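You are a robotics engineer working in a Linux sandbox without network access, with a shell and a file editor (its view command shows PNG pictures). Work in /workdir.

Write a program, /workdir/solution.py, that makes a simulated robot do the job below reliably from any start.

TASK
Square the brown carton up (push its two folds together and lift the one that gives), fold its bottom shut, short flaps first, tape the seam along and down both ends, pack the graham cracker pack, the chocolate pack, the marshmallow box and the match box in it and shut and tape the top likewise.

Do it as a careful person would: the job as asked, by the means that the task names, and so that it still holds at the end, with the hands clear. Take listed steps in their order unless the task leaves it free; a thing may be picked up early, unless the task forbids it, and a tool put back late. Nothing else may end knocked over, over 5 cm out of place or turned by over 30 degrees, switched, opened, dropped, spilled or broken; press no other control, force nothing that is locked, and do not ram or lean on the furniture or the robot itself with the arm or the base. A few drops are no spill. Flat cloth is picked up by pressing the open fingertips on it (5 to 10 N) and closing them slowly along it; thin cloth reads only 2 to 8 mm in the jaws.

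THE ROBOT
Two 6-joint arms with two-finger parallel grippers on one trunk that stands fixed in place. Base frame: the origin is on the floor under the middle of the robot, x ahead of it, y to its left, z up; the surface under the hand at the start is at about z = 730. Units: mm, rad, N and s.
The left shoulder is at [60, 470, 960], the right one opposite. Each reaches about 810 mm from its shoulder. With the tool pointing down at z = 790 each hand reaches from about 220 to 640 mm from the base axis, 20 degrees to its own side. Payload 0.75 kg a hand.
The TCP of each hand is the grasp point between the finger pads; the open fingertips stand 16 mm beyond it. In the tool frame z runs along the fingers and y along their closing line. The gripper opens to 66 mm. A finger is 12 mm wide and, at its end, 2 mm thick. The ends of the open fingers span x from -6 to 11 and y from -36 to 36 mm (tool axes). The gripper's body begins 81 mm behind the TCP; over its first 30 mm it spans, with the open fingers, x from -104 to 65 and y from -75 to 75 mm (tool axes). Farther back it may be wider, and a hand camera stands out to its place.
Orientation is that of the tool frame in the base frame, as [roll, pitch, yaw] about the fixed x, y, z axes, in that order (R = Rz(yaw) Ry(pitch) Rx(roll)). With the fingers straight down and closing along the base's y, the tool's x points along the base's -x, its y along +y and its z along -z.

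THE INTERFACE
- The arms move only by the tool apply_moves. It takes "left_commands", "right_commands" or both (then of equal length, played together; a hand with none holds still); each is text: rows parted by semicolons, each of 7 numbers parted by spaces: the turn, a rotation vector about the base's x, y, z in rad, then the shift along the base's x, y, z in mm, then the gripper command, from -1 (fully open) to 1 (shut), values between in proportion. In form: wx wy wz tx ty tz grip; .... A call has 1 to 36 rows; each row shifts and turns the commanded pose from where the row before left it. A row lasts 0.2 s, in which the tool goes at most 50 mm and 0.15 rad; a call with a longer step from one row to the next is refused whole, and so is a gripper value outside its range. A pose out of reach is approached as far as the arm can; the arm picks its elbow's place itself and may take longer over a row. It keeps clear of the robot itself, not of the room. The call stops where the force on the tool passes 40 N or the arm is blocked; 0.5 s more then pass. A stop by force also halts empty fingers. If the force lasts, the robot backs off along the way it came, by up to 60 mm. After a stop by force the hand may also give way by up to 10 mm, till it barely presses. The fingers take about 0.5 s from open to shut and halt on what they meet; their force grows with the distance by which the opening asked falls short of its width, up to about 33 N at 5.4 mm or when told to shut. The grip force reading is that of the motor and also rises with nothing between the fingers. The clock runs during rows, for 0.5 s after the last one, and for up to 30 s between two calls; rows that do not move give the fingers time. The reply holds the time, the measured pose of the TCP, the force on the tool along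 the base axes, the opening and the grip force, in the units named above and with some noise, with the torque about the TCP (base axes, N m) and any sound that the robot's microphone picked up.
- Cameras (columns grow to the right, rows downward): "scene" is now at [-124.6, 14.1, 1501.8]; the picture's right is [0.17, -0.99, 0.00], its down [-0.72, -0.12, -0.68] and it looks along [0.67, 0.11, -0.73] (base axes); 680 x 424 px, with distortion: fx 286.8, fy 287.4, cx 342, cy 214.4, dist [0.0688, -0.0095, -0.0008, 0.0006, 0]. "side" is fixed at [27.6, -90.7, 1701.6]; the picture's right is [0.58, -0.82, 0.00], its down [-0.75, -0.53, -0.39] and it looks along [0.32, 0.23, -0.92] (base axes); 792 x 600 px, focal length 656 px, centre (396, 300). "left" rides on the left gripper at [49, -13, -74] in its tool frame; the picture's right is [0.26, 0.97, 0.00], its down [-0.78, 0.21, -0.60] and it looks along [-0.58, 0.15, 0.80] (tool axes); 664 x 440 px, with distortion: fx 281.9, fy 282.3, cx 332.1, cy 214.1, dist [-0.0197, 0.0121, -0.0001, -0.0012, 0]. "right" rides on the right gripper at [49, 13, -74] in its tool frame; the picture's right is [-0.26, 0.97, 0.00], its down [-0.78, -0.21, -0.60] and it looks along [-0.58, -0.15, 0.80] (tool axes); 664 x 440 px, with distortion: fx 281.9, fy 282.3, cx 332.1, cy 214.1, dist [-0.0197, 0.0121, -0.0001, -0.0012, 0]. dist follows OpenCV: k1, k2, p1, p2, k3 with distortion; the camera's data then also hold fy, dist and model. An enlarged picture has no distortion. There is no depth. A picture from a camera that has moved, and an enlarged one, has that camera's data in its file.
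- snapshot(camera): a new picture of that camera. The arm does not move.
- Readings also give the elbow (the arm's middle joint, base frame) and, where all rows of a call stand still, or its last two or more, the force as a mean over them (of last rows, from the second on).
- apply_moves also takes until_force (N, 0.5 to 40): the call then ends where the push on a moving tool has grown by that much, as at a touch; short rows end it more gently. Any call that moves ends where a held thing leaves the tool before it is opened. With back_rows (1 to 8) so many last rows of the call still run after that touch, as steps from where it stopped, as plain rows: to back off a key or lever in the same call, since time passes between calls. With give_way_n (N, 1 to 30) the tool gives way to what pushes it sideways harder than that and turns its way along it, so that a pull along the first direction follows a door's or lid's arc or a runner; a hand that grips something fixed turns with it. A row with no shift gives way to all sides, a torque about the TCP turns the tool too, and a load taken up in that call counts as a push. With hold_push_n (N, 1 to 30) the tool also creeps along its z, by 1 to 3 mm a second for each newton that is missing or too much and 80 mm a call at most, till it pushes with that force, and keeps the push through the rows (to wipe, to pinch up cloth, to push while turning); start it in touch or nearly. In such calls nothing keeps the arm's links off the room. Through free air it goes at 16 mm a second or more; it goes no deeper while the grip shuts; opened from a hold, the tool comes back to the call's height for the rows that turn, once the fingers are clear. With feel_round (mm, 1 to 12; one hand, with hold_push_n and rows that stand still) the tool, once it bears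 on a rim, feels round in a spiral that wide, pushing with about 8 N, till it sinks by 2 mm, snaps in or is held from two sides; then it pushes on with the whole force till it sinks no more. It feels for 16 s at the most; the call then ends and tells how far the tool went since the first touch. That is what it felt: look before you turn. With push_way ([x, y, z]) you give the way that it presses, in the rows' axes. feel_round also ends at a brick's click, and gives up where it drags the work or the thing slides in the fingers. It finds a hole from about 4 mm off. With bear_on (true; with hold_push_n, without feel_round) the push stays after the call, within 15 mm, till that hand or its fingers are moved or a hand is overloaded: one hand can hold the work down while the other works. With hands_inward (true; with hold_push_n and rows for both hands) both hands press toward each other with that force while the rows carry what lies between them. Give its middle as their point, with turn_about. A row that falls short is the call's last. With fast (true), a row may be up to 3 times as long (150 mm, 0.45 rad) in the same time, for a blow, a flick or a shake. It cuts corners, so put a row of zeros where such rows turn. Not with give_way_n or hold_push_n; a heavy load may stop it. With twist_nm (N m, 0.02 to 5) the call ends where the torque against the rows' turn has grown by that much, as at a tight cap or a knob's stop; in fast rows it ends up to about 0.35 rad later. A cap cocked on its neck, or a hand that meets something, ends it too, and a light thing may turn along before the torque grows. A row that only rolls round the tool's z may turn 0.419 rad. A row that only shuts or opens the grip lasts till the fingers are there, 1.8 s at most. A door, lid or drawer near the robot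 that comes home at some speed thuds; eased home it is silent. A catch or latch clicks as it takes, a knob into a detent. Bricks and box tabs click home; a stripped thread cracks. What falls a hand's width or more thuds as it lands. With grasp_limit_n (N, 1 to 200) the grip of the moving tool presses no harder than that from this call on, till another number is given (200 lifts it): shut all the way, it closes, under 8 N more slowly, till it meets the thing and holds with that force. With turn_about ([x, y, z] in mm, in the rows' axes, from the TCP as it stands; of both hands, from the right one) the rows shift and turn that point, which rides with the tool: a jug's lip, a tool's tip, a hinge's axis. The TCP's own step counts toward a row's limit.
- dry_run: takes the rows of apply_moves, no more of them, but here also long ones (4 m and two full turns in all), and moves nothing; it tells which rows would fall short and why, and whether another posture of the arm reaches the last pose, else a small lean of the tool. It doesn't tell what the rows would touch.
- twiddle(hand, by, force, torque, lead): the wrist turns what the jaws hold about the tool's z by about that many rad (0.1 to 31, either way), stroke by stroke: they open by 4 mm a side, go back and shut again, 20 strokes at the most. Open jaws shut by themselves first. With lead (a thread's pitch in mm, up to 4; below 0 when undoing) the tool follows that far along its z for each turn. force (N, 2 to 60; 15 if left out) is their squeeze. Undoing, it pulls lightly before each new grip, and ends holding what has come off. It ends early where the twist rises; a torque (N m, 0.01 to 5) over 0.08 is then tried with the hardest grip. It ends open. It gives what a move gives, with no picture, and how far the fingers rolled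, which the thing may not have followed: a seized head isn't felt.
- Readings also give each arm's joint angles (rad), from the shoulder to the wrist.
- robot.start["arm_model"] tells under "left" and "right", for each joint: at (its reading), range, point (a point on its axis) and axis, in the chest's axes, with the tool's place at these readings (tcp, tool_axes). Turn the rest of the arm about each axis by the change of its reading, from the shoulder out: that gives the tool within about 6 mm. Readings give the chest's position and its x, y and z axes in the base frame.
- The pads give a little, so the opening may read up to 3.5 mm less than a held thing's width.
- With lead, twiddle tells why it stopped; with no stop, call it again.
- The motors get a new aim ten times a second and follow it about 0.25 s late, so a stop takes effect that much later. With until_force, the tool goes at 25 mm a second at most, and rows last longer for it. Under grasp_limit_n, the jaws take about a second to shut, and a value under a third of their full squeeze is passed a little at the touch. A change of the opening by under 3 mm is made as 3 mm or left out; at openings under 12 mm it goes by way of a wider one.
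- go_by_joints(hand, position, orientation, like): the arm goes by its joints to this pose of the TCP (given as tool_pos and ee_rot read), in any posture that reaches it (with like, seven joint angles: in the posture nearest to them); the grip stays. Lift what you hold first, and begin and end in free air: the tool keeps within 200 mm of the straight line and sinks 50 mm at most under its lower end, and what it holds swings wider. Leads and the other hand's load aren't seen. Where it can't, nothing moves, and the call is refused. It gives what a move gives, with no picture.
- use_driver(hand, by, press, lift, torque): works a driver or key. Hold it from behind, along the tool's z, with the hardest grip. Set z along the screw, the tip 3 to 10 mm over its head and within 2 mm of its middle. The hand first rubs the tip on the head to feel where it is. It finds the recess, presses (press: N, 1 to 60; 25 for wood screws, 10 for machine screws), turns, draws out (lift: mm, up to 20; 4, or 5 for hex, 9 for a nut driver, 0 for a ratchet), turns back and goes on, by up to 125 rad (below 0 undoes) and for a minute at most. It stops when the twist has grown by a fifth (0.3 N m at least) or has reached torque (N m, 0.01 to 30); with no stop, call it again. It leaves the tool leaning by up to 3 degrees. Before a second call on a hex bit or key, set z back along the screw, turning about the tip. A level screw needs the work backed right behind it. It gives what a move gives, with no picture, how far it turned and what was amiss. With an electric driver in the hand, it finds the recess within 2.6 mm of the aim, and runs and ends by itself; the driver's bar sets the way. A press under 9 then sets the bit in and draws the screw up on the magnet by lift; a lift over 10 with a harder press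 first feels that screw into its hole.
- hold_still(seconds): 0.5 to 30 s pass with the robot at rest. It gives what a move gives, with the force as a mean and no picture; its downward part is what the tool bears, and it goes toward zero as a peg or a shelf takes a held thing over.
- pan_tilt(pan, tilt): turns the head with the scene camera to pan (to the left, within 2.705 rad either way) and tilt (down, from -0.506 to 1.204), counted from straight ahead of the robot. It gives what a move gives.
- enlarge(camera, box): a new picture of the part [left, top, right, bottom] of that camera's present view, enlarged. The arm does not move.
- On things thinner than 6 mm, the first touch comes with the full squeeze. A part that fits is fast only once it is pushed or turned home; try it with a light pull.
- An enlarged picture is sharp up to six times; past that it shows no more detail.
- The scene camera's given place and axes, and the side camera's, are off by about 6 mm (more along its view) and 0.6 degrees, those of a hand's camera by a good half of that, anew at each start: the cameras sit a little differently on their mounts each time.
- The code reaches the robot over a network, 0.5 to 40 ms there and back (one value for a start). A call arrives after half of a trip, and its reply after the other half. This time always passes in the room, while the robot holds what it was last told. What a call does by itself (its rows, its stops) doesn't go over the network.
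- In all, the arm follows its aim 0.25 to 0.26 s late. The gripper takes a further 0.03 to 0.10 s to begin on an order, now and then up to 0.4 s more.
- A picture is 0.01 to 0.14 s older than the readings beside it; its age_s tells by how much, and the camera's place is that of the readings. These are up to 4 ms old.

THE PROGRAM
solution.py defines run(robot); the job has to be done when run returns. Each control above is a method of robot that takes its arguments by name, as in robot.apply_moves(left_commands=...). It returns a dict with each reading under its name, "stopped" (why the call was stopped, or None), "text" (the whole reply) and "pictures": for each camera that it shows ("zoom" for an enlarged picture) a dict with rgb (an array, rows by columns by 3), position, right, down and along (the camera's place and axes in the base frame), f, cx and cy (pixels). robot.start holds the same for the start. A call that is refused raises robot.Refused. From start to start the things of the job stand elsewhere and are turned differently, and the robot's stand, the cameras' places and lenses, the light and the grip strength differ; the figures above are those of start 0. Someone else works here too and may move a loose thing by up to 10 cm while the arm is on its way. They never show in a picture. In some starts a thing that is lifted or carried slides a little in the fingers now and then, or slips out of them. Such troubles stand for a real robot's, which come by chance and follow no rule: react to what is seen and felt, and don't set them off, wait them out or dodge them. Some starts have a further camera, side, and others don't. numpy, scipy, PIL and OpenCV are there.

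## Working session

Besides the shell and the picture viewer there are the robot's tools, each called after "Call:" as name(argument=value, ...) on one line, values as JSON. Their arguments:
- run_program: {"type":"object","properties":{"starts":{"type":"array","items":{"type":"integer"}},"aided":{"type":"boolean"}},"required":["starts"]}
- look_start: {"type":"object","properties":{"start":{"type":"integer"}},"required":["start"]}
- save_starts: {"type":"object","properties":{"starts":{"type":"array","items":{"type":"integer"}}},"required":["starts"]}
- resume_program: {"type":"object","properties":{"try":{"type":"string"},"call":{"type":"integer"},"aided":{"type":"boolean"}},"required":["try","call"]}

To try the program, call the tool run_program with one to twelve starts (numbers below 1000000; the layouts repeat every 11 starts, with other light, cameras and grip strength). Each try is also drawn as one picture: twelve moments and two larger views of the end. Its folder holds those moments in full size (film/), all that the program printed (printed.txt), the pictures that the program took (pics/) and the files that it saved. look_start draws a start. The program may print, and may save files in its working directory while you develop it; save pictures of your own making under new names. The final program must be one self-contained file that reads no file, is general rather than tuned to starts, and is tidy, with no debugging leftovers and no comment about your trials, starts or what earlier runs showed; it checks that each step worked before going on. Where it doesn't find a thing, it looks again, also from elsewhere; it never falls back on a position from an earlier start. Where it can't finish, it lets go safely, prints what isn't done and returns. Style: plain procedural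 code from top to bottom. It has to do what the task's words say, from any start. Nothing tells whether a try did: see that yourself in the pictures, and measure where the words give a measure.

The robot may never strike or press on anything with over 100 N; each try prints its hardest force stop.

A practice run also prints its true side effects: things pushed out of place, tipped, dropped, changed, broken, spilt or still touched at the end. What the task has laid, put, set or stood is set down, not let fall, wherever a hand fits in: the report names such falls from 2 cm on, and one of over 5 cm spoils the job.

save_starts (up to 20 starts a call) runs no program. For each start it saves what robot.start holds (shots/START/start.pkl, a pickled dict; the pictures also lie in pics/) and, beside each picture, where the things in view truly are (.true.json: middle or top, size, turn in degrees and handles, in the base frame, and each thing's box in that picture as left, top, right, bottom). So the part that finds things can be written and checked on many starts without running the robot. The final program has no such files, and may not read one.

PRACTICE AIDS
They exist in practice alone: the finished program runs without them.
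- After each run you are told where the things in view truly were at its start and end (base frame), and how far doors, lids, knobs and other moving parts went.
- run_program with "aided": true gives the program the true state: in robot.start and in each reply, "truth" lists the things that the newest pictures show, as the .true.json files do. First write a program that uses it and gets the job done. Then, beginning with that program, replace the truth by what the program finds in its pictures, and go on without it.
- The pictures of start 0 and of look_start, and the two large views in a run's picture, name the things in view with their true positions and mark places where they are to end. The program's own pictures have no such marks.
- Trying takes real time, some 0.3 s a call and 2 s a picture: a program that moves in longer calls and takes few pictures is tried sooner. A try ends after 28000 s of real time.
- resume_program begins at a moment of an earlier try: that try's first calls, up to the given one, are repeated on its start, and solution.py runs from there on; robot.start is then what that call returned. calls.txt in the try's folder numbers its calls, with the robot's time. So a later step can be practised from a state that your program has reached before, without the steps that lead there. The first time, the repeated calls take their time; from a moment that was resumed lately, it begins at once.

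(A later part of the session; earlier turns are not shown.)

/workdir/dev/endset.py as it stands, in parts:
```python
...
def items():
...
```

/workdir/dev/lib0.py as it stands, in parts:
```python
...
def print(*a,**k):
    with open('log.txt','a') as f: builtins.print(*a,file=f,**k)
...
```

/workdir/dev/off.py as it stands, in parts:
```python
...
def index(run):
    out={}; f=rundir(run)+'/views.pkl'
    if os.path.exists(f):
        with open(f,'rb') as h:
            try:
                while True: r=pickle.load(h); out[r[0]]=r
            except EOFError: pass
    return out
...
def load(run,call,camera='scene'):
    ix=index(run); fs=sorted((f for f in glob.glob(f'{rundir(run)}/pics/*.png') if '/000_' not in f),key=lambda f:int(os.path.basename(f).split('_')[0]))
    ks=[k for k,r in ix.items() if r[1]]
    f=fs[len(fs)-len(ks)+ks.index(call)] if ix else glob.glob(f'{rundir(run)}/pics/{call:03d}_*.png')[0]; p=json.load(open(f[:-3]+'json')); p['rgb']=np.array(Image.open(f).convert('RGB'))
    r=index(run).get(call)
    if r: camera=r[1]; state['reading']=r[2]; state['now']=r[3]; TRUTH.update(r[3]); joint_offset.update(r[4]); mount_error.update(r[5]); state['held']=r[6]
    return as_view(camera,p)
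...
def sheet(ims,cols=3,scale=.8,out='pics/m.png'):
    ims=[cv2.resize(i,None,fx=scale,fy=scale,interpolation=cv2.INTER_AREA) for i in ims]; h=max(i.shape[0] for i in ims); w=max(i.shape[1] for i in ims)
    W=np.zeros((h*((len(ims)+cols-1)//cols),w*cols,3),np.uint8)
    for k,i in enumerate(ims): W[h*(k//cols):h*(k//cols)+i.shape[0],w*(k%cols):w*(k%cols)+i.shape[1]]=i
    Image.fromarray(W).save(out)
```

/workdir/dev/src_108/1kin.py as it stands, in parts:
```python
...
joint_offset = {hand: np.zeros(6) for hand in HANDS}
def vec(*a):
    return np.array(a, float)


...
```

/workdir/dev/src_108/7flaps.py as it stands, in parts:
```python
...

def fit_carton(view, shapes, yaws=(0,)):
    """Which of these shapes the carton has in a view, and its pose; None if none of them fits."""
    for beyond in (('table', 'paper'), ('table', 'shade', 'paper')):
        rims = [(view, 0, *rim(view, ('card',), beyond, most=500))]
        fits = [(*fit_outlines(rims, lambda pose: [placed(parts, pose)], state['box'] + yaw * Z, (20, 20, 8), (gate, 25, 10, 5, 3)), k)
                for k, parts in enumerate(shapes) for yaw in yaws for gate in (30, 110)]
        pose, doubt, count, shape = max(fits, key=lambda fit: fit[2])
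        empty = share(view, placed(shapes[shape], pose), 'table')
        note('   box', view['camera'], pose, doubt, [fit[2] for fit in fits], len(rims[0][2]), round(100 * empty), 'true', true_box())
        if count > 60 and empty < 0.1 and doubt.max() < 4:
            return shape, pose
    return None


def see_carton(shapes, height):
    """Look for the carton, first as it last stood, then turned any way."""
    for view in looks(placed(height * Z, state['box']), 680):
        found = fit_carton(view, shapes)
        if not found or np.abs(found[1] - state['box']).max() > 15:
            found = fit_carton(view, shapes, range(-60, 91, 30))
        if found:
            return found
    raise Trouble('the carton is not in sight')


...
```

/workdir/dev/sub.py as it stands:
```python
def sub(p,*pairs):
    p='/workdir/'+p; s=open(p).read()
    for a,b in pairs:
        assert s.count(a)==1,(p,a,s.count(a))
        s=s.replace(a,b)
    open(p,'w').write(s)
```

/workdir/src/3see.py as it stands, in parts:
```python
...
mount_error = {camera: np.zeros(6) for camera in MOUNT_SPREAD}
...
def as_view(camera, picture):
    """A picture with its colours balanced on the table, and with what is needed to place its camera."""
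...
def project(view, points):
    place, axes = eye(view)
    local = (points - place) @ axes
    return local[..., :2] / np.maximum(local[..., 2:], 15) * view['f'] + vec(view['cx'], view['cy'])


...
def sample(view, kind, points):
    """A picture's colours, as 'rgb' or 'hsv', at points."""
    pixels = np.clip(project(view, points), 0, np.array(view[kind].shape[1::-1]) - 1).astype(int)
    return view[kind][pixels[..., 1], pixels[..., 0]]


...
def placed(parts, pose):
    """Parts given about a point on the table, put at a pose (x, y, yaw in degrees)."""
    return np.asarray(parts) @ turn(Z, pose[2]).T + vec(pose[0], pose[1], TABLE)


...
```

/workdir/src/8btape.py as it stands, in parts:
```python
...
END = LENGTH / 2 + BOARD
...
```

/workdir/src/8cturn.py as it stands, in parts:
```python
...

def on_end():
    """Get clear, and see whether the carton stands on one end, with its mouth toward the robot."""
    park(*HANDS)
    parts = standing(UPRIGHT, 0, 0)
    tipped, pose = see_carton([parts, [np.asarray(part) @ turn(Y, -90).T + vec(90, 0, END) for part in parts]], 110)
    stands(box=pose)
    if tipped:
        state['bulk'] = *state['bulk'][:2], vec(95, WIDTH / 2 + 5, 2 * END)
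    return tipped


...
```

```bash
cd /workdir && cat src/6square.py; for d in runs/10[3-5]_* runs/108_* runs/111_*; do awk -v d=$(basename $d) '/^== insist\(stand_up/{f=1;next} /^== /{f=0} f&&/box scene/{match($0,/\] \[[0-9, ]+\] [0-9]+ [0-9]+/); s=substr($0,RSTART+2,RLENGTH-2); n=split(s,a,","); if(n==4||n>8) o=o" "(n>8?"LONG":s)} END{if(o!="")print d,o}' $d/log.txt 2>/dev/null; done | cut -c1-120 | head -70
```

```text
# ---------------------------------------------------------------- squaring the carton up

BENCH = vec(385, 55, -90)


def edgewise(toward, lean):
    """Tool orientation that leans on the fingers' edge, the tips ahead and the camera on top."""
    return frame(leaning(toward, lean), np.cross(toward, Z))


def find_tube(guess):
    """The lying tube's pose, which is near a guess, and the angle of its short walls."""
    for view in looks(placed(vec(140, 0, 60), guess), 750):
        rims = [(view, 0, *rim(view, ('card',), ('table', 'shade', 'paper'), most=400))]
        fits = [fit_outlines(rims, lambda numbers: [placed(lying(numbers[3]), numbers)], np.r_[guess, angle], (20, 20, 5, 15), gates)
                for angle in (90, 105, 65, 35, 10) for gates in ((40, 15, 5, 2.5), (110, 25, 10, 5, 2.5))]
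        numbers, doubt, count = max(fits, key=lambda fit: fit[2])
        note('   tube', view['camera'], numbers, doubt, count, len(rims[0][2]), 'true', true_tube())
        if count > 70 and doubt.max() < 4:
            return numbers[:3], numbers[3]
    raise Trouble('the carton is not in sight')


def is_square():
    """Get clear, and see whether the carton that was pushed open rests square."""
    park(*HANDS)
    pose, angle = find_tube(state['opened at'])
    state['box'] = np.r_[placed((LENGTH + WIDTH * np.cos(np.radians(angle))) / 2 * X, pose)[:2], pose[2]]
    return angle > 70


def drag():
    """Slide the flat carton under two fingertips to where both hands can work on it."""
    for _ in range(7):
        flat = find_flat()[0]
        note('   flat', flat, true_tube())
        if np.all(np.abs(flat - BENCH) < (16, 16, 4.5)):
            return flat
        for lean in (10, 14, 18, 22):
            tips = [{hand: (placed(vec(along, 0, 10), flat + (BENCH - flat) * part), edgewise(-SIDE[hand] * Y, lean))
                     for hand, along in zip(HANDS, (35, 325))} for part in np.linspace(0, 1, 6)]
            if all(posture(hand, (p - 12 * SIDE[hand] * Y, R)) is not None for pair in tips for hand, (p, R) in pair.items()):
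                break
        jaws(0, 0)
        for hand in HANDS:
            travel(hand, raised(tips[0][hand], 70))
        move(**{hand: raised(tips[0][hand], 8) for hand in HANDS}, step=15)
        need(creep({hand: -Z for hand in HANDS}, 30, give=6), 'the fingers do not find the carton')
        rep('   on it')
        deeper = {hand: np.clip((35 - np.linalg.norm(force(hand))) / 4, 0, 4) for hand in HANDS}
        depth = {hand: (aim(hand)[0] - tips[0][hand][0])[2] - deeper[hand] for hand in HANDS}
        move(**{hand: [raised(pair[hand], depth[hand]) for pair in tips] for hand in HANDS}, step=10)
        move(**{hand: (aim(hand)[0] + np.clip(lag(hand), -8, 8) * vec(1, 1, 0), aim(hand)[1]) for hand in HANDS}, step=4)
        rep('   dragged')
        move(**{hand: raised(tips[-1][hand], 70) for hand in HANDS}, step=10)
        park(*HANDS)
    raise Trouble('the flat carton does not follow the fingers')


def squeeze_open(flat, height):
    """Push the folds together, the right one at a height, and lift that one. Returns the path of its hand if it gave."""
    across = turn(Z, flat[2]) @ X
    stop, fold = placed(-21 * X, flat), placed((LENGTH + WIDTH + 16) * X, flat)
    hook = frame(leaning(-across, 25), -across)
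    outer = -33 * hook[:, 1]
    ready = {'left': (stop + 10 * Z, edgewise(across, 18)), 'right': (fold - outer + 10 * Z, hook)}
    jaws(0, 66)
    for hand in HANDS:
        travel(hand, raised(ready[hand], 90))
    move(**ready, step=20)
    settle(*HANDS)
    need(creep({hand: -Z for hand in HANDS}, 26), 'the fingers do not find the table')
    rep('   table')
    table = tip('right')[2]
    go('right', ((fold - outer) * vec(1, 1, 0) + (table + height) * Z, hook), step=5)
    settle('right', within=0.5)
    need(creep({'right': -across}, 62, step=2.5), 'the fingers do not find the folds')
    rep('   folds')
    stop, hinge, span = aim('left')[0], tip('right') - WIDTH * across - 5.6 * Z, np.linalg.norm(tip('right') + outer - tip('left'))
    note('   height', tip('right')[2] - table, 'span', span)

    def lifted(angle, push):
        return hinge + (WIDTH - push) * (np.cos(np.radians(angle)) * across + np.sin(np.radians(angle)) * Z), hook

    def backing(push, lean=18):
        return stop + push * across + (lean - 18) * 0.2 * Z, edgewise(across, lean)

    gave = move(left=[backing(8), backing(14), backing(14), backing(11)],
                right=[lifted(3, 11), lifted(7, 18), lifted(14, 18), lifted(24, 14)], step=3)
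    rep('   24'); note('   span', np.linalg.norm(tip('right') + outer - tip('left')) - span)
    if gave and np.linalg.norm(tip('right') + outer - tip('left')) < span - 4:
        return lifted, backing
    move(left=backing(-6), right=lifted(1, -8), step=8)
    return None


def square():
    """Open the flat carton, and bend it past square for long enough that it rests square."""
    if 'opened at' in state and is_square():
        return
    for height in (10, 8.5, 11.5, 7, 10):
        flat = drag()
        paths = squeeze_open(flat, height)
        if paths:
            break
        move(**{hand: raised(aim(hand), 90) for hand in HANDS})
        park(*HANDS)
    need(paths, 'the folds do not give')
    lifted, backing = paths
    state['opened at'] = flat
    move(left=[backing(6, 26), backing(5, 35)], right=[lifted(32, 12), lifted(45, 11)], step=8)
    go('right', [lifted(angle, push) for angle, push in ((55, 11), (65, 12), (75, 14), (84, 16), (90, 17))], step=8)
    rep('   90')
    go('left', [raised(backing(-6, 35), 8), raised(backing(-30, 30), 70), raised(backing(-170, 18), 220)], step=15)
    go('right', [lifted(angle, push) for angle, push in ((98, 17), (106, 15), (114, 12), (122, 9), (130, 7), (137, 6))], step=8)
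    rep('   135')
    state['robot'].hold_still(seconds=10)
    shift('right', 130 * Z, step=25)
    need(is_square(), 'the carton does not stay square')


def is_standing():
    """Get clear, and see whether the tube stands on its flaps or lies on its side."""
    park(*HANDS)
    upended, (x, y, yaw) = see_carton([np.array(lying(90)) - LENGTH / 2 * X, standing(UPENDED, 0, 0)], 90)
    state['box'] = vec(x, y, yaw % 180 - 180)
    state.pop('bulk', None)
    if upended:
        stands(box=vec(x, y, (yaw + 120) % 180 - 120), rim=UPENDED, short=0, long=0)
    return upended


def stand_up():
    """Pinch the upper bottom flap, and set the tube down on its top flaps."""
    if is_standing():
        return
    middle, pinch = placed((WIDTH / 2 + 3) * Z, state['box']), vec(0, -95, WIDTH / 2 + 2)
    facing, final = state['box'][2], FLAP_STATION[2] - 180
    goal = placed(0 * Z, FLAP_STATION)
    aside = goal - 45 * Y

    def hanging(place, yaw, pitch, clearance):
        attitude = turn(Z, yaw) @ turn(X, -pitch)
        centre = np.array(place)
        centre[2] = TABLE + 132 * np.sin(np.radians(pitch)) + 82 * np.cos(np.radians(pitch)) + clearance
        return centre + attitude @ pinch, attitude @ frame(Y, -Z)

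    inward, R = turn(Z, facing) @ Y, hanging(middle, facing, 25, 0)[1]
    on_flap = middle + turn(Z, facing) @ pinch
    jaws(right=56)
    travel('right', (on_flap - 65 * inward + 100 * Z, R))
    go('right', [(on_flap - 65 * inward + 8 * Z, R), (on_flap, R)], step=15)
    settle('right')
    state['right']['gap'] = 0
    go('right', (on_flap + 45 * inward - 45 * R[:, 2], R), step=6)
    jaws(right=0)
    need(gap('right') > 0.5, 'the fingers missed the flap')
    go('right', hanging(middle, facing, 25, 30), step=12)
    parts = np.linspace(0, 1, 7)[1:]
    tipping = [hanging(middle + (aside - middle) * part ** 0.5, facing + (-135 - facing) * part ** 2, 25 + 65 * part, 32) for part in parts]
    turning = [hanging(aside + (goal - aside) * part ** 2, -135 + (final + 135) * part, 90, 32 - 8 * part) for part in parts]
    need(go('right', tipping + turning, step=20), 'the carton slipped')
    go('right', hanging(goal, final, 90, 0), step=6)
    rep('   stood', 'right')
    jaws(right=40)
    shift('right', 75 * Z)
    stands(box=FLAP_STATION, rim=UPENDED, short=0, long=0)
    need(is_standing(), 'the carton does not stand')
103_start34  [252, 252, 41, 119] 448 1 [110, 110, 234, 234] 393 3
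103_start44  [209, 209, 84, 106] 431 1 [107, 107, 253, 253] 491 4
103_start45  [181, 181, 37, 100] 396 1 [135, 135, 262, 262] 467 3
103_start46  [199, 199, 59, 45] 428 1 [136, 136, 200, 200] 415 3
103_start47  [204, 204, 37, 91] 390 1 [75, 74, 203, 203] 404 3
103_start48  [235, 235, 147, 149] 386 1 [123, 123, 216, 216] 405 2
103_start49  [198, 198, 49, 79] 461 1 [85, 85, 187, 187] 386 2
103_start50  [193, 193, 102, 103] 413 1 [104, 104, 216, 216] 426 3
103_start51  [204, 204, 60, 99] 431 1 [105, 105, 202, 202] 404 3
103_start52  [174, 174, 42, 95] 408 1 [119, 119, 258, 257] 343 1
103_start53  [215, 215, 80, 109] 467 1 [95, 95, 199, 199] 412 3
103_start54  [273, 273, 153, 148] 493 0 [76, 64, 185, 185] 450 1
104_start27  [177, 177, 48, 112] 427 1 [83, 83, 165, 165] 386 3
104_start47  [259, 259, 68, 65] 497 1 [66, 66, 197, 197] 401 3
104_start49  [189, 189, 54, 89] 445 0 [108, 108, 240, 240] 490 2
104_start55  [172, 172, 81, 87] 412 1 [85, 85, 185, 185] 423 3
104_start56  [191, 191, 47, 106] 436 1 [83, 121, 277, 277] 445 3
104_start57  [203, 203, 69, 71] 428 1 [89, 89, 192, 192] 411 3
104_start58  [205, 205, 33, 66] 402 1 [91, 91, 248, 248] 489 1
104_start59  [187, 187, 26, 105] 391 2 [104, 104, 212, 212] 399 4
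104_start60  [216, 216, 74, 73] 487 1 [88, 146, 223, 223] 396 2
104_start61  [168, 168, 109, 109] 398 1 [104, 104, 216, 216] 444 3
104_start62  [213, 213, 63, 137] 479 1 [97, 97, 187, 187] 386 3
104_start63  [245, 245, 48, 118] 453 1 [155, 156, 266, 266] 440 1
105_start27  [178, 178, 50, 96] 431 1 [79, 79, 173, 173] 395 3
105_start56  [234, 234, 62, 119] 475 1 [86, 118, 257, 257] 441 3
105_start61  [173, 173, 120, 121] 419 1 [105, 105, 216, 216] 458 3
105_start64  [220, 220, 57, 140] 440 1 [118, 118, 232, 232] 481 3
105_start66  [193, 193, 67, 102] 406 1 [89, 89, 195, 195] 397 3
105_start67  [262, 262, 140, 140] 411 0 [96, 96, 234, 234] 376 2
105_start68  [194, 194, 49, 128] 403 0 [107, 107, 201, 201] 402 3
105_start69  [194, 194, 84, 42] 423 1 [67, 67, 189, 189] 406 1
105_start70  [196, 196, 120, 130] 388 1 [100, 100, 226, 226] 454 4
105_start71  [179, 179, 52, 37] 407 1 [85, 85, 199, 199] 376 3
105_start72  [224, 224, 115, 119] 426 1 [98, 98, 244, 244] 446 2
108_start101  [191, 191, 62, 78] 408 1 [90, 90, 201, 201] 412 3
108_start110  [193, 193, 67, 102] 399 1 [89, 89, 199, 199] 390 3
108_start47  [198, 198, 41, 41] 389 1 [70, 70, 199, 199] 418 3
108_start49  [186, 186, 45, 75] 423 1 [90, 90, 180, 180] 380 2
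108_start56  [208, 208, 54, 109] 414 1 [94, 94, 269, 269] 436 3
108_start57  [182, 182, 60, 90] 434 1 [94, 94, 204, 204] 428 3
108_start59  [164, 164, 93, 92] 388 2 [105, 105, 217, 216] 401 4
108_start61  [189, 189, 112, 113] 425 1 [104, 104, 219, 219] 439 3
108_start62  [227, 227, 54, 130] 482 0 [101, 101, 186, 186] 384 3
108_start63  [221, 221, 48, 109] 466 1 [167, 167, 266, 266] 420 0
108_start64  [228, 228, 71, 134] 432 0 [122, 122, 231, 231] 499 3
108_start65  [176, 176, 118, 60] 477 1 [87, 87, 215, 215] 490 3
111_start0  [168, 168, 78, 95] 401 1 [87, 87, 171, 171] 440 3
111_start1  [238, 238, 58, 111] 482 1 [109, 109, 203, 203] 392 3
111_start10  [225, 225, 48, 52] 494 2 [78, 81, 198, 198] 432 2
111_start2  [179, 179, 66, 100] 419 0 [90, 90, 181, 181] 438 3
111_start3  [201, 201, 55, 99] 396 1 [75, 75, 175, 175] 406 2
111_start4  [203, 203, 140, 140] 379 1 [103, 103, 225, 225] 422 3
111_start5  [183, 183, 52, 106] 421 1 [89, 89, 187, 187] 390 3
111_start6  [184, 184, 128, 128] 390 1 [92, 92, 201, 201] 392 3
111_start7  [197, 197, 57, 96] 415 1 [126, 126, 277, 277] 467 3
111_start8  [194, 194, 36, 94] 432 1 [109, 157, 290, 290] 438 1
111_start9  [226, 226, 103, 103] 436 1 [93, 119, 282, 282] 482 2
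```

```bash
cd /workdir && grep -n "held thing left" runs/0[9]*/log.txt runs/1*/log.txt | cut -c1-210; grep -n -B6 -A14 "held thing left" runs/111_start8/log.txt | cut -c1-200 | head -60
```

```text
runs/097_start14/log.txt:133:   STOP stopped in row 6 (left hand): the held thing left the tool; the commanded pose is now the measured one [[-0.63, 0.06, 2.19, 0.01, 0.89, -2.06]]
runs/097_start20/log.txt:19:   STOP stopped in row 8 (left hand): the held thing left the tool; the commanded pose is now the measured one [[-0.68, 0.84, 1.05, 0.1, 1.09, 1.04]]
runs/098_start16/log.txt:21:   STOP stopped in row 4 (left hand): the held thing left the tool; the commanded pose is now the measured one [[-0.7, 0.19, 2.29, -0.26, 0.87, -2.21]]
runs/098_start24/log.txt:35:   STOP stopped in row 7 (left hand): the held thing left the tool; the commanded pose is now the measured one [[-0.33, 0.92, 0.84, 0.01, 1.18, 1.5]]
runs/098_start24/log.txt:44:   STOP stopped in row 5 (left hand): the held thing left the tool; the commanded pose is now the measured one [[-0.36, 0.9, 0.94, 0.01, 1.02, -1.62]]
runs/098_start24/log.txt:53:   STOP stopped in row 4 (left hand): the held thing left the tool; the commanded pose is now the measured one [[-0.36, 0.92, 0.95, 0.02, 1.0, -1.62]]
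runs/101_start39/log.txt:126:   STOP stopped in row 9 (left hand): the held thing left the tool; the commanded pose is now the measured one [[-0.4, 0.8, 0.85, -0.0, 1.48, -2.13]]
runs/103_start44/log.txt:116:   STOP stopped in row 5 (left hand): the held thing left the tool; the commanded pose is now the measured one [[-0.12, 0.29, 2.02, -0.01, 0.83, 1.44]]
runs/103_start46/log.txt:42:   STOP stopped in row 1 (left hand): the held thing left the tool; the commanded pose is now the measured one [[-0.03, 0.84, 1.19, -0.12, 1.1, 0.02]]
runs/103_start46/log.txt:171:   STOP stopped in row 6 (left hand): the held thing left the tool; the commanded pose is now the measured one [[-0.36, 0.47, 1.62, -0.0, 1.06, -0.59]]
runs/103_start51/log.txt:141:   STOP stopped in row 5 (left hand): the held thing left the tool; the commanded pose is now the measured one [[-0.41, 0.53, 1.58, 0.0, 1.04, -1.9]]
runs/104_start49/log.txt:140:   STOP stopped in row 8 (left hand): the held thing left the tool; the commanded pose is now the measured one [[-0.11, -0.22, 2.47, 0.0, 0.9, -1.72]]
runs/104_start57/log.txt:79:   STOP stopped in row 11 (right hand): the held thing left the tool; the commanded pose is now the measured one [[-0.4, 0.38, 2.18, -2.16, -0.82, -1.8]]
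runs/104_start57/log.txt:160:   STOP stopped in row 5 (left hand): the held thing left the tool; the commanded pose is now the measured one [[-0.37, 0.5, 1.63, 0.0, 1.02, -0.59]]
runs/104_start57/log.txt:183:   STOP stopped in row 6 (left hand): the held thing left the tool; the commanded pose is now the measured one [[-0.08, 0.75, 1.15, 0.0, 1.25, -0.09]]
runs/104_start57/log.txt:221:   STOP stopped in row 11 (right hand): the held thing left the tool; the commanded pose is now the measured one [[-0.4, 0.4, 2.17, -2.15, -0.81, -1.84]]
runs/105_start66/log.txt:68:   STOP stopped in row 5 (right hand): the held thing left the tool; the commanded pose is now the measured one [[0.02, -0.07, 2.05, -1.53, -0.54, 0.38]]
runs/107_start66/log.txt:12:   STOP stopped in row 34 (right hand): the held thing left the tool; the commanded pose is now the measured one [[0.04, -0.05, 1.73, 0.77, 1.15, -1.63]]
runs/108_start101/log.txt:106:   STOP stopped in row 10 (right hand): the held thing left the tool; the commanded pose is now the measured one [[0.3, 0.28, 2.11, -0.68, 0.52, -1.51]]
runs/108_start49/log.txt:87:   STOP stopped in row 29 (right hand): the held thing left the tool; the commanded pose is now the measured one [[0.05, -0.02, 1.75, 0.79, 1.08, -1.7]]
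runs/109_start8/log.txt:37:   STOP stopped in row 9 (right hand): the held thing left the tool; the commanded pose is now the measured one [[0.37, 0.29, 2.18, -0.9, 0.51, -1.24]]
runs/111_start4/log.txt:134:   STOP stopped in row 5 (left hand): the held thing left the tool; the commanded pose is now the measured one [[-0.6, 0.49, 1.71, -0.01, 0.94, -2.17]]
runs/111_start8/log.txt:74:   STOP stopped in row 36 (right hand): the held thing left the tool; the commanded pose is now the measured one [[-0.11, -0.02, 2.24, 1.15, 0.61, -2.73]]
68-    top read 47 1 8 p74 true 48 2 11 p74 tq -0.13 gap 21.8 rip, rip, rip, rip
69-   box scene [ 360.4 -123.8  -11.5] [1.1 0.5 0.3] [149, 148] 420 2 true [ 364. -122.] -11 bbf=90 btf=2 fbf=90 lbf=90 lw=90 rbf=90 rw=90
70-    top read -112 2 6 p63 true -106 2 12 p61 tq -0.68 gap 21.8 rip, rip, rip, rip, rip, rip rip
71-   holding l tip[ 390.2 -134.6  920.1] err[ 0.3 -4.8 23.6] F[ 2. -2. 13.] gap66.0
72-    press 6 read -122 -2 -7 p24 true None tq 0.84 gap 22.0 rip
73-    down read -117 -1 -39 p24 true -128 3 -49 p29 tq 0.90 gap 22.2 rip
74:   STOP stopped in row 36 (right hand): the held thing left the tool; the commanded pose is now the measured one [[-0.11, -0.02, 2.24, 1.15, 0.61, -2.73]]
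75-SLIP in lay_gun row 37 of 79
76-    slip read 267 -306 -152 p49 true None tq -0.04 gap 0.0 snap
77-   box scene [ 360.4 -120.9  -11.6] [1.1 0.5 0.4] [126, 84] 469 2 true [ 364. -120.] -11 bbf=90 rbf=90
78-   tape [26 28 23 22 22 22 22 22 22 22 21 21 22 22 21 22 22 22 23 22 22 21 21 21 22 22 22 22 22 21 22 22 22 22 21 22 21 21 21 21 21 21 21 21 21 21 21 21 20 20 20 19 20 20 21 21 24]
79-   tape [22 23 23 23 23 23 23 23 23 23 22 22 22]
80-   tape [14  7  8  8  8  8 11 11 10 12 11 11 11]
81-== turn_over call 364 t 645.3
82-   box scene [ 361.8 -121.3  -11.6] [1.1 0.4 0.3] [142, 87, 61, 84] 426 1 true [ 364. -120.] -11 bbf=90 rbf=90
83-   box scene [ 361.  -121.   -11.9] [1.1 0.5 0.4] [116, 87] 413 1 true [ 364. -120.] -11 bbf=90 fbf=90 lbf=90 rbf=90 rw=90
84-   part 0.2 76 4.3
85-   part 0.3 78.2 -1.2
86-   part 0.5 77.6 0.1
87-   part 0.7 77.6 -0.1
88-   part 0.8 77.6 0.3
```

```bash
cd /workdir && for r in 107_start66 108_start101 108_start49 109_start8 104_start57 105_start66; do echo "=== $r"; grep -B7 -A5 "right hand): the held thing left" runs/$r/log.txt | grep -v "   tape \|locate" | cut -c1-190; done; grep -n "held thing" runs/106_start110/calls.txt | head
```

```text
=== 107_start66
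   took r tip[ 449.5 -514.2  742.6] err[-2.4 -0.2 -0.4] F[ 4. -0.  1.] gap21.8
   gun [ 471.5 -454.5   55. ] ([462.0, -465.0, 759.0], 55.0, 0)
   took r tip[ 451.8 -400.   745.1] err[-0.4 -0.9  0.1] F[ 2.  0. -0.] gap21.8
   gun [ 510.1 -422.9  -39.1] ([500.0, -429.0, 759.0], -39.0, 0)
   STOP stopped in row 34 (right hand): the held thing left the tool; the commanded pose is now the measured one [[0.04, -0.05, 1.73, 0.77, 1.15, -1.63]]
   TROUBLE Trouble('the tape gun slipped') need:126 < lift_gun:1436 < lay_strip:1583
   T trouble C[375, -55, 861] yaw168 tilt90 rbf=90 fbf=90 bbf=90 lbf=90 lw=90 ftf=-3 btf=5 thud
   TROUBLE Trouble('the tape gun is not in sight') find_gun:822 < shove_gun:877 < take_gun:1425 < lay_strip:1580
   T trouble C[375, -55, 861] yaw168 tilt90 rbf=90 fbf=89 bbf=89 lbf=90 lw=90 ftf=-3 btf=5
   TROUBLE Trouble('the tape gun is not in sight') find_gun:822 < shove_gun:877 < take_gun:1425 < lay_strip:1580
=== 108_start101
== DROP call 477 t 791.7
   box scene [ 365.7 -122.6  -12.4] [0.7 0.5 0.3] [136, 136] 448 1 true [ 364. -124.] -12 bbf=90 lbf=90 rbf=90
   holding l tip[ 321.6 -119.   918.6] err[-0.1 -6.1 22.1] F[-1.  0. 14.] gap65.8 snap
   took r tip[ 466.6 -404.7  744.8] err[ 2.4  3.7 -0.2] F[-3. -0.  4.] gap21.8
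   STOP stopped in row 10 (right hand): the held thing left the tool; the commanded pose is now the measured one [[0.3, 0.28, 2.11, -0.68, 0.52, -1.51]]
DROP at row 1 of 53 True
    before drop read 320 -381 -154 p24 true None tq 0.07 gap 0.0
== SHOW call 513 t 840.3
   REST None call 514
   REST None call 517
=== 108_start49
    down 2 read 96 2 13 p79 true None tq 0.24 gap 21.8 rip
    top read 49 2 13 p74 true 48 -3 12 p75 tq -0.17 gap 21.8 rip, rip, rip
   box scene [ 374.9 -116.5  -10.9] [0.6 0.5 0.4] [135, 135] 461 0 true [ 375. -114.] -11 bbf=90 fbf=90 lbf=90 lw=90 rbf=90 rw=90
    top read -110 2 9 p63 true -94 2 12 p58 tq -0.56 gap 22.6 rip, rip, rip, rip, rip rip, rip
   holding l tip[ 406.  -127.5  920.3] err[ 1.7 -5.4 23.8] F[ 1.  0. 13.] gap66.0 rip
    press 5 read -123 -4 -9 p24 true None tq 0.89 gap 23.3 rip
    down read -120 0 -40 p24 true -130 3 -65 p32 tq 1.01 gap 24.0 rip
   STOP stopped in row 29 (right hand): the held thing left the tool; the commanded pose is now the measured one [[0.05, -0.02, 1.75, 0.79, 1.08, -1.7]]
   box scene [ 375.3 -114.8  -10.9] [0.7 0.6 0.4] [115, 115] 436 0 true [ 376. -113.] -11 bbf=90 btf=2 rbf=90
== DROP call 389 t 666.2
=== 109_start8
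   BACK [ 508.6 -422.3  -40.3] call 181 t 276.6
== DROP() call 181 t 276.6
   took r tip[ 452.6 -401.1  746. ] err[-0.5 -0.3  1. ] F[2. 1. 0.] gap21.8
   STOP stopped in row 9 (right hand): the held thing left the tool; the commanded pose is now the measured one [[0.37, 0.29, 2.18, -0.9, 0.51, -1.24]]
   REST ([501.0, -428.0, 759.0], -41.0, 0, [419.0, -380.0, 759.0]) call 217
== BACK() call 217 t 317.0
   BACK [ 500.5 -425.7  -40.9] call 218 t 317.0
== DROP(*[]) call 218 t 317.0
=== 104_start57
   T held C[380, -45, 861] yaw168 tilt90 rbf=90 fbf=90 bbf=90 lbf=90 lw=90 ftf=-3 btf=4
== tape_seam call 369 t 575.5
   took r tip[ 448.2 -518.4  746.1] err[-0.1 -0.3  1.1] F[ 3. -1. -1.] gap21.6
   gun [ 467.3 -458.4   55.7] ([471.0, -459.0, 759.0], 55.0, 0)
   STOP stopped in row 11 (right hand): the held thing left the tool; the commanded pose is now the measured one [[-0.4, 0.38, 2.18, -2.16, -0.82, -1.8]]
   TROUBLE Trouble('the tape gun slipped') need:118 < lift_gun:1422 < lay_strip:1568
   T trouble C[380, -45, 861] yaw168 tilt90 rbf=90 fbf=89 bbf=89 lbf=90 lw=90 ftf=-3 btf=4
--
   T held C[415, -38, 782] yaw-11 tilt90 ltf=90 ftf=90 btf=90 lw=90 lbf=90 rtf=90 fbf=90 bbf=90 rbf=90
== tape_seam(*[]) call 878 t 1365.8
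   took r tip[ 452.4 -517.1  746.7] err[ 1.  -1.   1.7] F[0. 1. 1.] gap21.6
   gun [ 470.7 -456.4   55.3] ([474.0, -457.0, 759.0], 55.0, 0)
   STOP stopped in row 11 (right hand): the held thing left the tool; the commanded pose is now the measured one [[-0.4, 0.4, 2.17, -2.15, -0.81, -1.84]]
   TROUBLE Trouble('the tape gun slipped') need:118 < lift_gun:1422 < lay_strip:1568
   T trouble C[415, -38, 782] yaw-11 tilt90 ltf=90 ftf=90 btf=90 lw=90 lbf=90 rtf=90 fbf=90 bbf=90 rbf=90
=== 105_start66
   T held C[375, -55, 861] yaw168 tilt90 rbf=90 fbf=90 bbf=90 lbf=90 lw=90 ftf=-4 btf=5
== tape_seam call 286 t 498.6
   took r tip[ 452.4 -513.5  746.3] err[0.2 1.1 1.3] F[ 3. -2.  0.] gap21.8
   gun [ 472.1 -455.2   54.9] ([462.0, -465.0, 759.0], 55.0, 0)
   STOP stopped in row 5 (right hand): the held thing left the tool; the commanded pose is now the measured one [[0.02, -0.07, 2.05, -1.53, -0.54, 0.38]]
   TROUBLE Trouble('the tape gun slipped') need:118 < lift_gun:1422 < lay_strip:1569
   T trouble C[375, -55, 861] yaw168 tilt90 rbf=90 fbf=90 bbf=90 lbf=90 lw=90 ftf=-3 btf=5
   TROUBLE Trouble('the tape gun is not in sight') find_gun:821 < take_gun:1412 < lay_strip:1566
   T trouble C[375, -55, 861] yaw168 tilt90 rbf=90 fbf=89 bbf=89 lbf=90 lw=90 ftf=-3 btf=5
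   TROUBLE Trouble('the tape gun is not in sight') find_gun:821 < take_gun:1412 < lay_strip:1566
```

```bash
cd /workdir && python3 - <<'E'
exec(open('dev/sub.py').read())
sub('src/7flaps.py',
('''def fit_carton(view, shapes, yaws=(0,)):
    """Which of these shapes the carton has in a view, and its pose; None if none of them fits."""''',
'''def fit_carton(view, shapes, yaws=(0,), merit=None):
    """Which of these shapes the carton has in a view, and its pose; None if none of them fits. merit weighs the second shape."""'''),
("max(fits, key=lambda fit: fit[2])\n        empty","max(fits, key=lambda fit: fit[2] * (merit(view, fit[0]) if merit and fit[3] else 1))\n        empty"),
("def see_carton(shapes, height):","def see_carton(shapes, height, merit=None):"),
("found = fit_carton(view, shapes)\n","found = fit_carton(view, shapes, merit=merit)\n"),
("range(-60, 91, 30))","range(-60, 91, 30), merit)"))
sub('src/8cturn.py',
('''def on_end():''','''def gaping(view, pose):
    """More than 1 where a carton on end would have its mouth dark under its upper flap, less than 1 where not."""
    flap, mouth = (np.median(sample(view, 'hsv', placed([[x, y, z] for x, z in strip for y in range(-60, 61, 10)], pose))[:, 2])
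                   for strip in ([(x, 2 * END) for x in range(-70, -40, 5)], [(-90, z) for z in range(190, 216, 5)]))
    return np.clip(0.8 * flap / (mouth + 1e-3), 0.8, 1.3)


def on_end():'''),
("for part in parts]], 110)","for part in parts]], 110, gaping)"))
E
cat > /tmp/e4.py <<'E'
exec(open('/workdir/dev/off.py').read())
D=pickle.load(open('/tmp/endfits.pkl','rb'))
res={}
for o in D:
    joint_offset.update(o['jo']); mount_error.update(o['me']); v=as_view('scene',o['view'])
    res.setdefault(o['n'],[]).append(round(float(o['fits'][1][2]*gaping(v,o['fits'][1][0])/o['fits'][0][2]),2))
for n in res: s=sorted(res[n]); print(n,s[:4],s[-4:])
ims=[]
for run,k in (('111_start0',986),('111_start5',845),('111_start1',999),('111_start9',441)):
    ix=index(run); ks=[c for c,r in ix.items() if k-8<=c<=k and r[1]=='right']
    for c in ks[-2:]:
        v=load(run,c); g={'111_start0':(590,-196),'111_start5':(641,-218),'111_start1':(588,-201),'111_start9':(500,-215)}[run]
        x,y=project(v,vec(*g,780)).astype(int); im=np.pad(v['rgb'],((200,200),(200,200),(0,0)))[y+80:y+320,x+50:x+350]
        ims.append(cv2.resize(im,None,fx=1.3,fy=1.3,interpolation=cv2.INTER_CUBIC))
sheet(ims,4,1)
E
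python3 -W ignore /tmp/e4.py
```

```text
0 [0.4, 0.41, 0.43, 0.43] [0.64, 0.66, 0.71, 0.71]
2 [1.2, 1.36, 1.41, 1.42] [2.47, 2.77, 2.9, 3.07]
3 [1.38, 1.42, 1.46, 1.48] [2.47, 2.55, 2.72, 2.79]
4 [0.25, 0.33, 0.37, 0.39] [0.55, 0.56, 0.57, 0.62]
```

View /workdir/pics/m.png

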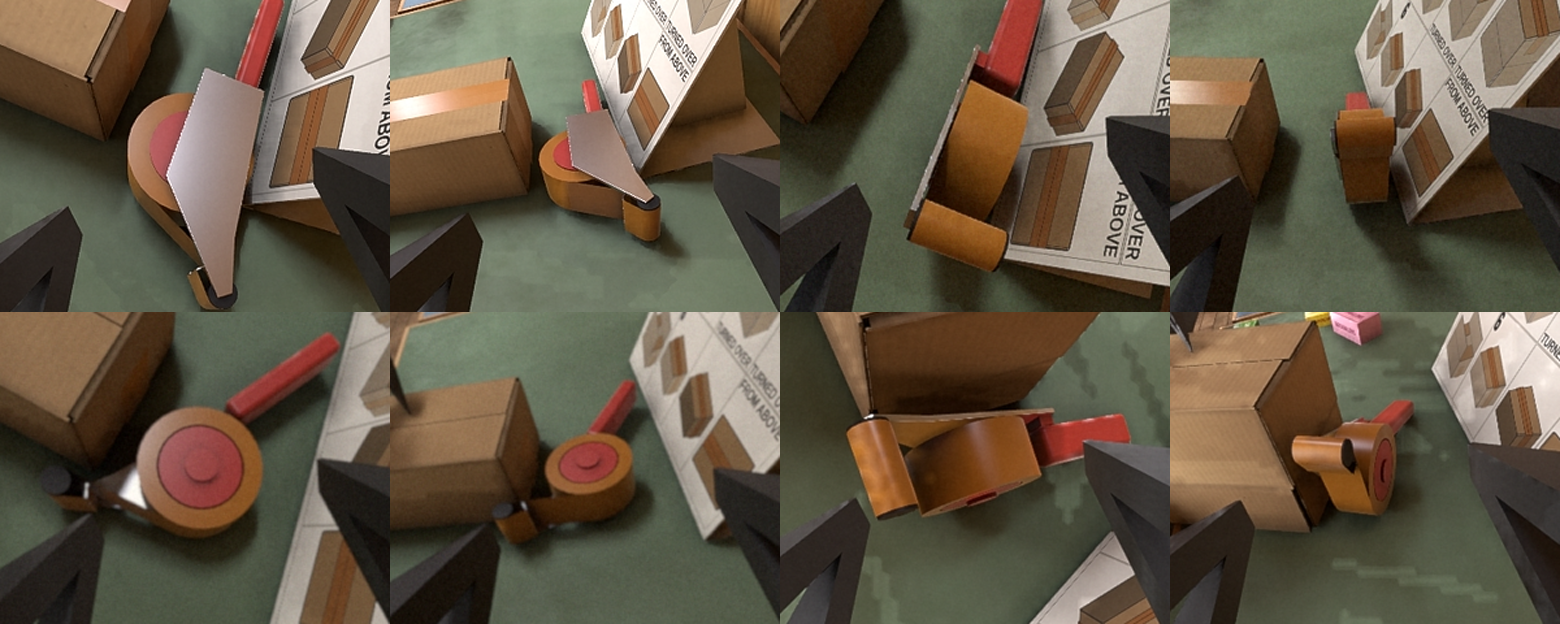

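```bash
cd /workdir && cat src/1kin.py; cat /tmp/k5.py; grep -h "REST (" runs/108_*/log.txt runs/109_*/log.txt runs/110_*/log.txt | sed 's/call.*//' | sort -u | wc -l
```

```text
"""Erect a flat carton, tape its bottom, pack four things in it, and shut and tape its top.

Lengths are in mm. A hand's pose is the place of its fingertips' end and the tool's orientation matrix;
a thing's pose on the table is (x, y, yaw in degrees).
"""
import cv2
import numpy as np
from scipy.optimize import least_squares
from scipy.spatial.transform import Rotation


# ---------------------------------------------------------------- the arms' geometry

HANDS = ('left', 'right')
X, Y, Z = np.eye(3)
SHOULDER = {'left': np.array([60., 470., 960.]), 'right': np.array([60., -470., 960.])}
JOINT_SIGN = {'left': np.array([-1, 1, 1, -1, 1, -1]), 'right': np.ones(6)}
JOINT_LOW = np.array([-3.03, -1.79, 0.06, -3.03, -1.81, -3.03])
JOINT_HIGH = np.array([3.03, 1.20, 3.08, 3.03, 2.17, 3.03])
UPPER_ARM, ELBOW_LEAN, FOREARM, WRIST = 305.85, 0.196, 300., 199.7
TIP = 16.
DECK_FRONT, DECK_TOP = 190., 836.
HAND_HULL = np.array([[0, 34, 16], [0, -34, 16], [0, 75, -90], [0, -75, -90], [-104, 0, -100], [65, 0, -85],
                      [0, 35, -200], [0, -35, -200], [35, 0, -200], [-35, 0, -200]], float)
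HAND_POINTS = np.array([a + (b - a) * t for a in HAND_HULL for b in HAND_HULL for t in np.arange(0, 0.55, 0.1)])
TOOL_IN_WRIST = np.array([[0., 0., 1.], [0., 1., 0.], [-1., 0., 0.]])

joint_offset = {hand: np.zeros(6) for hand in HANDS}


def vec(*a):
    return np.array(a, float)


def unit(v):
    return np.asarray(v, float) / np.linalg.norm(v)


def about(axis, angle):
    """Rotation by an angle in rad about a unit axis."""
    x, y, z = axis
    k = np.array([[0, -z, y], [z, 0, -x], [-y, x, 0]])
    return np.eye(3) + np.sin(angle) * k + (1 - np.cos(angle)) * k @ k


def turn(axis, degrees):
    return about(axis, np.radians(degrees))


def rotvec(R):
    return Rotation.from_matrix(R).as_rotvec()


def rotation(v):
    return cv2.Rodrigues(np.asarray(v, float))[0]


def wrap(a):
    return (a + np.pi) % (2 * np.pi) - np.pi


def forward(hand, q):
    upper = about(Z, q[0]) @ about(Y, q[1] + ELBOW_LEAN)
    fore = about(Z, q[0]) @ about(Y, q[1] + q[2] - np.pi / 2)
    R = fore @ about(X, q[3]) @ about(Y, q[4]) @ about(X, q[5]) @ TOOL_IN_WRIST
    return SHOULDER[hand] + UPPER_ARM * upper[:, 2] + FOREARM * fore[:, 0] + WRIST * R[:, 2], R


def on_deck(points):
    return np.any((points[:, 0] < DECK_FRONT) & (points[:, 2] < DECK_TOP))


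def inverse(hand, p, R, like):
    """Joint angles for a pose, in the posture nearest to `like`; None where there are none."""
    w = p - WRIST * R[:, 2] - SHOULDER[hand]
    d = np.linalg.norm(w)
    if not 120 < d < UPPER_ARM + FOREARM - 3 or on_deck(p + HAND_HULL @ R.T):
        return None
    heading = np.arctan2(w[1], w[0])
    lean = np.arctan2(np.hypot(w[0], w[1]), w[2])
    at_shoulder = np.arccos((UPPER_ARM ** 2 + d * d - FOREARM ** 2) / (2 * UPPER_ARM * d))
    at_elbow = np.arccos((UPPER_ARM ** 2 + FOREARM ** 2 - d * d) / (2 * UPPER_ARM * FOREARM))
    q1 = lean - at_shoulder - ELBOW_LEAN
    q2 = np.pi - at_elbow + ELBOW_LEAN
    M = (about(Z, heading) @ about(Y, q1 + q2 - np.pi / 2)).T @ R @ TOOL_IN_WRIST.T
    q4 = np.arccos(np.clip(M[0, 0], -1, 1))
    q3, q5 = np.arctan2(M[1, 0], -M[2, 0]), np.arctan2(M[0, 1], M[0, 2])
    q = vec(heading, q1, q2, q3, q4, q5)
    if like is not None:
        wrists = [like[3:] + wrap(wrist - like[3:]) for wrist in (q[3:], vec(q3 + np.pi, -q4, q5 + np.pi))]
        q[3:] = min(wrists, key=lambda wrist: np.abs(wrist - like[3:]).sum())
    motors = q - joint_offset[hand]
    return q if np.all(motors > JOINT_LOW) and np.all(motors < JOINT_HIGH) else None


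def follow(hand, tips, R, q):
    """The next posture on a path; where the wrist is nearly straight, the tool may lean a little off."""
    wanted = R
    for _ in range(4):
        reached = inverse(hand, tips - TIP * R[:, 2], R, q)
        if reached is None or abs(reached[3] - q[3]) < 0.3:
            break
        roll = q[3] + np.clip(reached[3] - q[3], -0.2, 0.2)
        fore = about(Z, reached[0]) @ about(Y, reached[1] + reached[2] - np.pi / 2) @ about(X, roll)
        bend = np.arctan2(-fore[:, 2] @ wanted[:, 2], fore[:, 0] @ wanted[:, 2])
        rest = (fore @ about(Y, bend)).T @ wanted @ TOOL_IN_WRIST.T
        R = fore @ about(Y, bend) @ about(X, np.arctan2(rest[2, 1], rest[1, 1])) @ TOOL_IN_WRIST
    if reached is None or np.abs(reached - q).max() > 0.5 or R[:, 2] @ wanted[:, 2] < 0.99:
        return None
    return reached
exec(open('/workdir/dev/off.py').read())
import re
real=note
def note(*a): pass
stands(box=TAPE_STATION[UPENDED]+vec(10,0,0),rim=UPENDED,short=90,long=90)
seen=set()
for f in sorted(glob.glob('runs/109_*/log.txt')+glob.glob('runs/110_*/log.txt')):
    for m in re.finditer(r'   fit \[.*?\] \[(.*?)\]',open(f).read()):
        b=np.array(m[1].split(),float); key=tuple(np.round(b[:2]/30))+(round(b[3]%360/25),round(b[5]/90))
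        if key in seen: continue
        seen.add(key); hub,att=b[:3],gun_attitude(*b[3:]); e=abs(att[2,2])<.6
        p=first_path(hanging_paths(hub,att,e),(hub,level(att[:,0]),vec(45,45,55 if e else 26)))
        r=None if p else first_path(raking_paths(hub,att,e))
        print(np.round(b[:2]),round(b[3]%360),round(b[4]),round(b[5]),'hang' if p else ('rake',r[1][0][:2]-r[0][0][:2],round(np.degrees(np.arccos(-r[0][1][2,2])))) if r else 'NONE')
way = turn(Z, LAYING_YAW) @ X; axis = np.cross(way, Z)
for spin,edge in ((0,0),(180,0),(90,1)):
    R = turn(axis, 15) @ turn(Z, LAYING_YAW) @ DOWN @ turn(Z, spin)
    end = NOSE_SPOT + 29 * way - 265 * R[:, 2]; last, most = (62, 60) if edge else (69, 35)
    arc = [(NOSE_SPOT + turn(axis, tilt) @ (end - NOSE_SPOT), turn(axis, min(tilt, most)) @ R) for tilt in np.linspace(0, last, 9)]
    path=arc+[(arc[-1][0]+15*Z-45*arc[-1][1][:,2],arc[-1][1])]
    Q=np.array(plan({'right':path},10,{'right':posture('right',raised(arc[0],45))})['right'])
    print(spin,arc[0][0],arc[-1][0],'margin %.2f'%min((Q-JOINT_LOW).min(),(JOINT_HIGH-Q).min()),'low %.0f'%(min(hand_points('right',q)[:,2].min() for q in Q)-TABLE))
19
```

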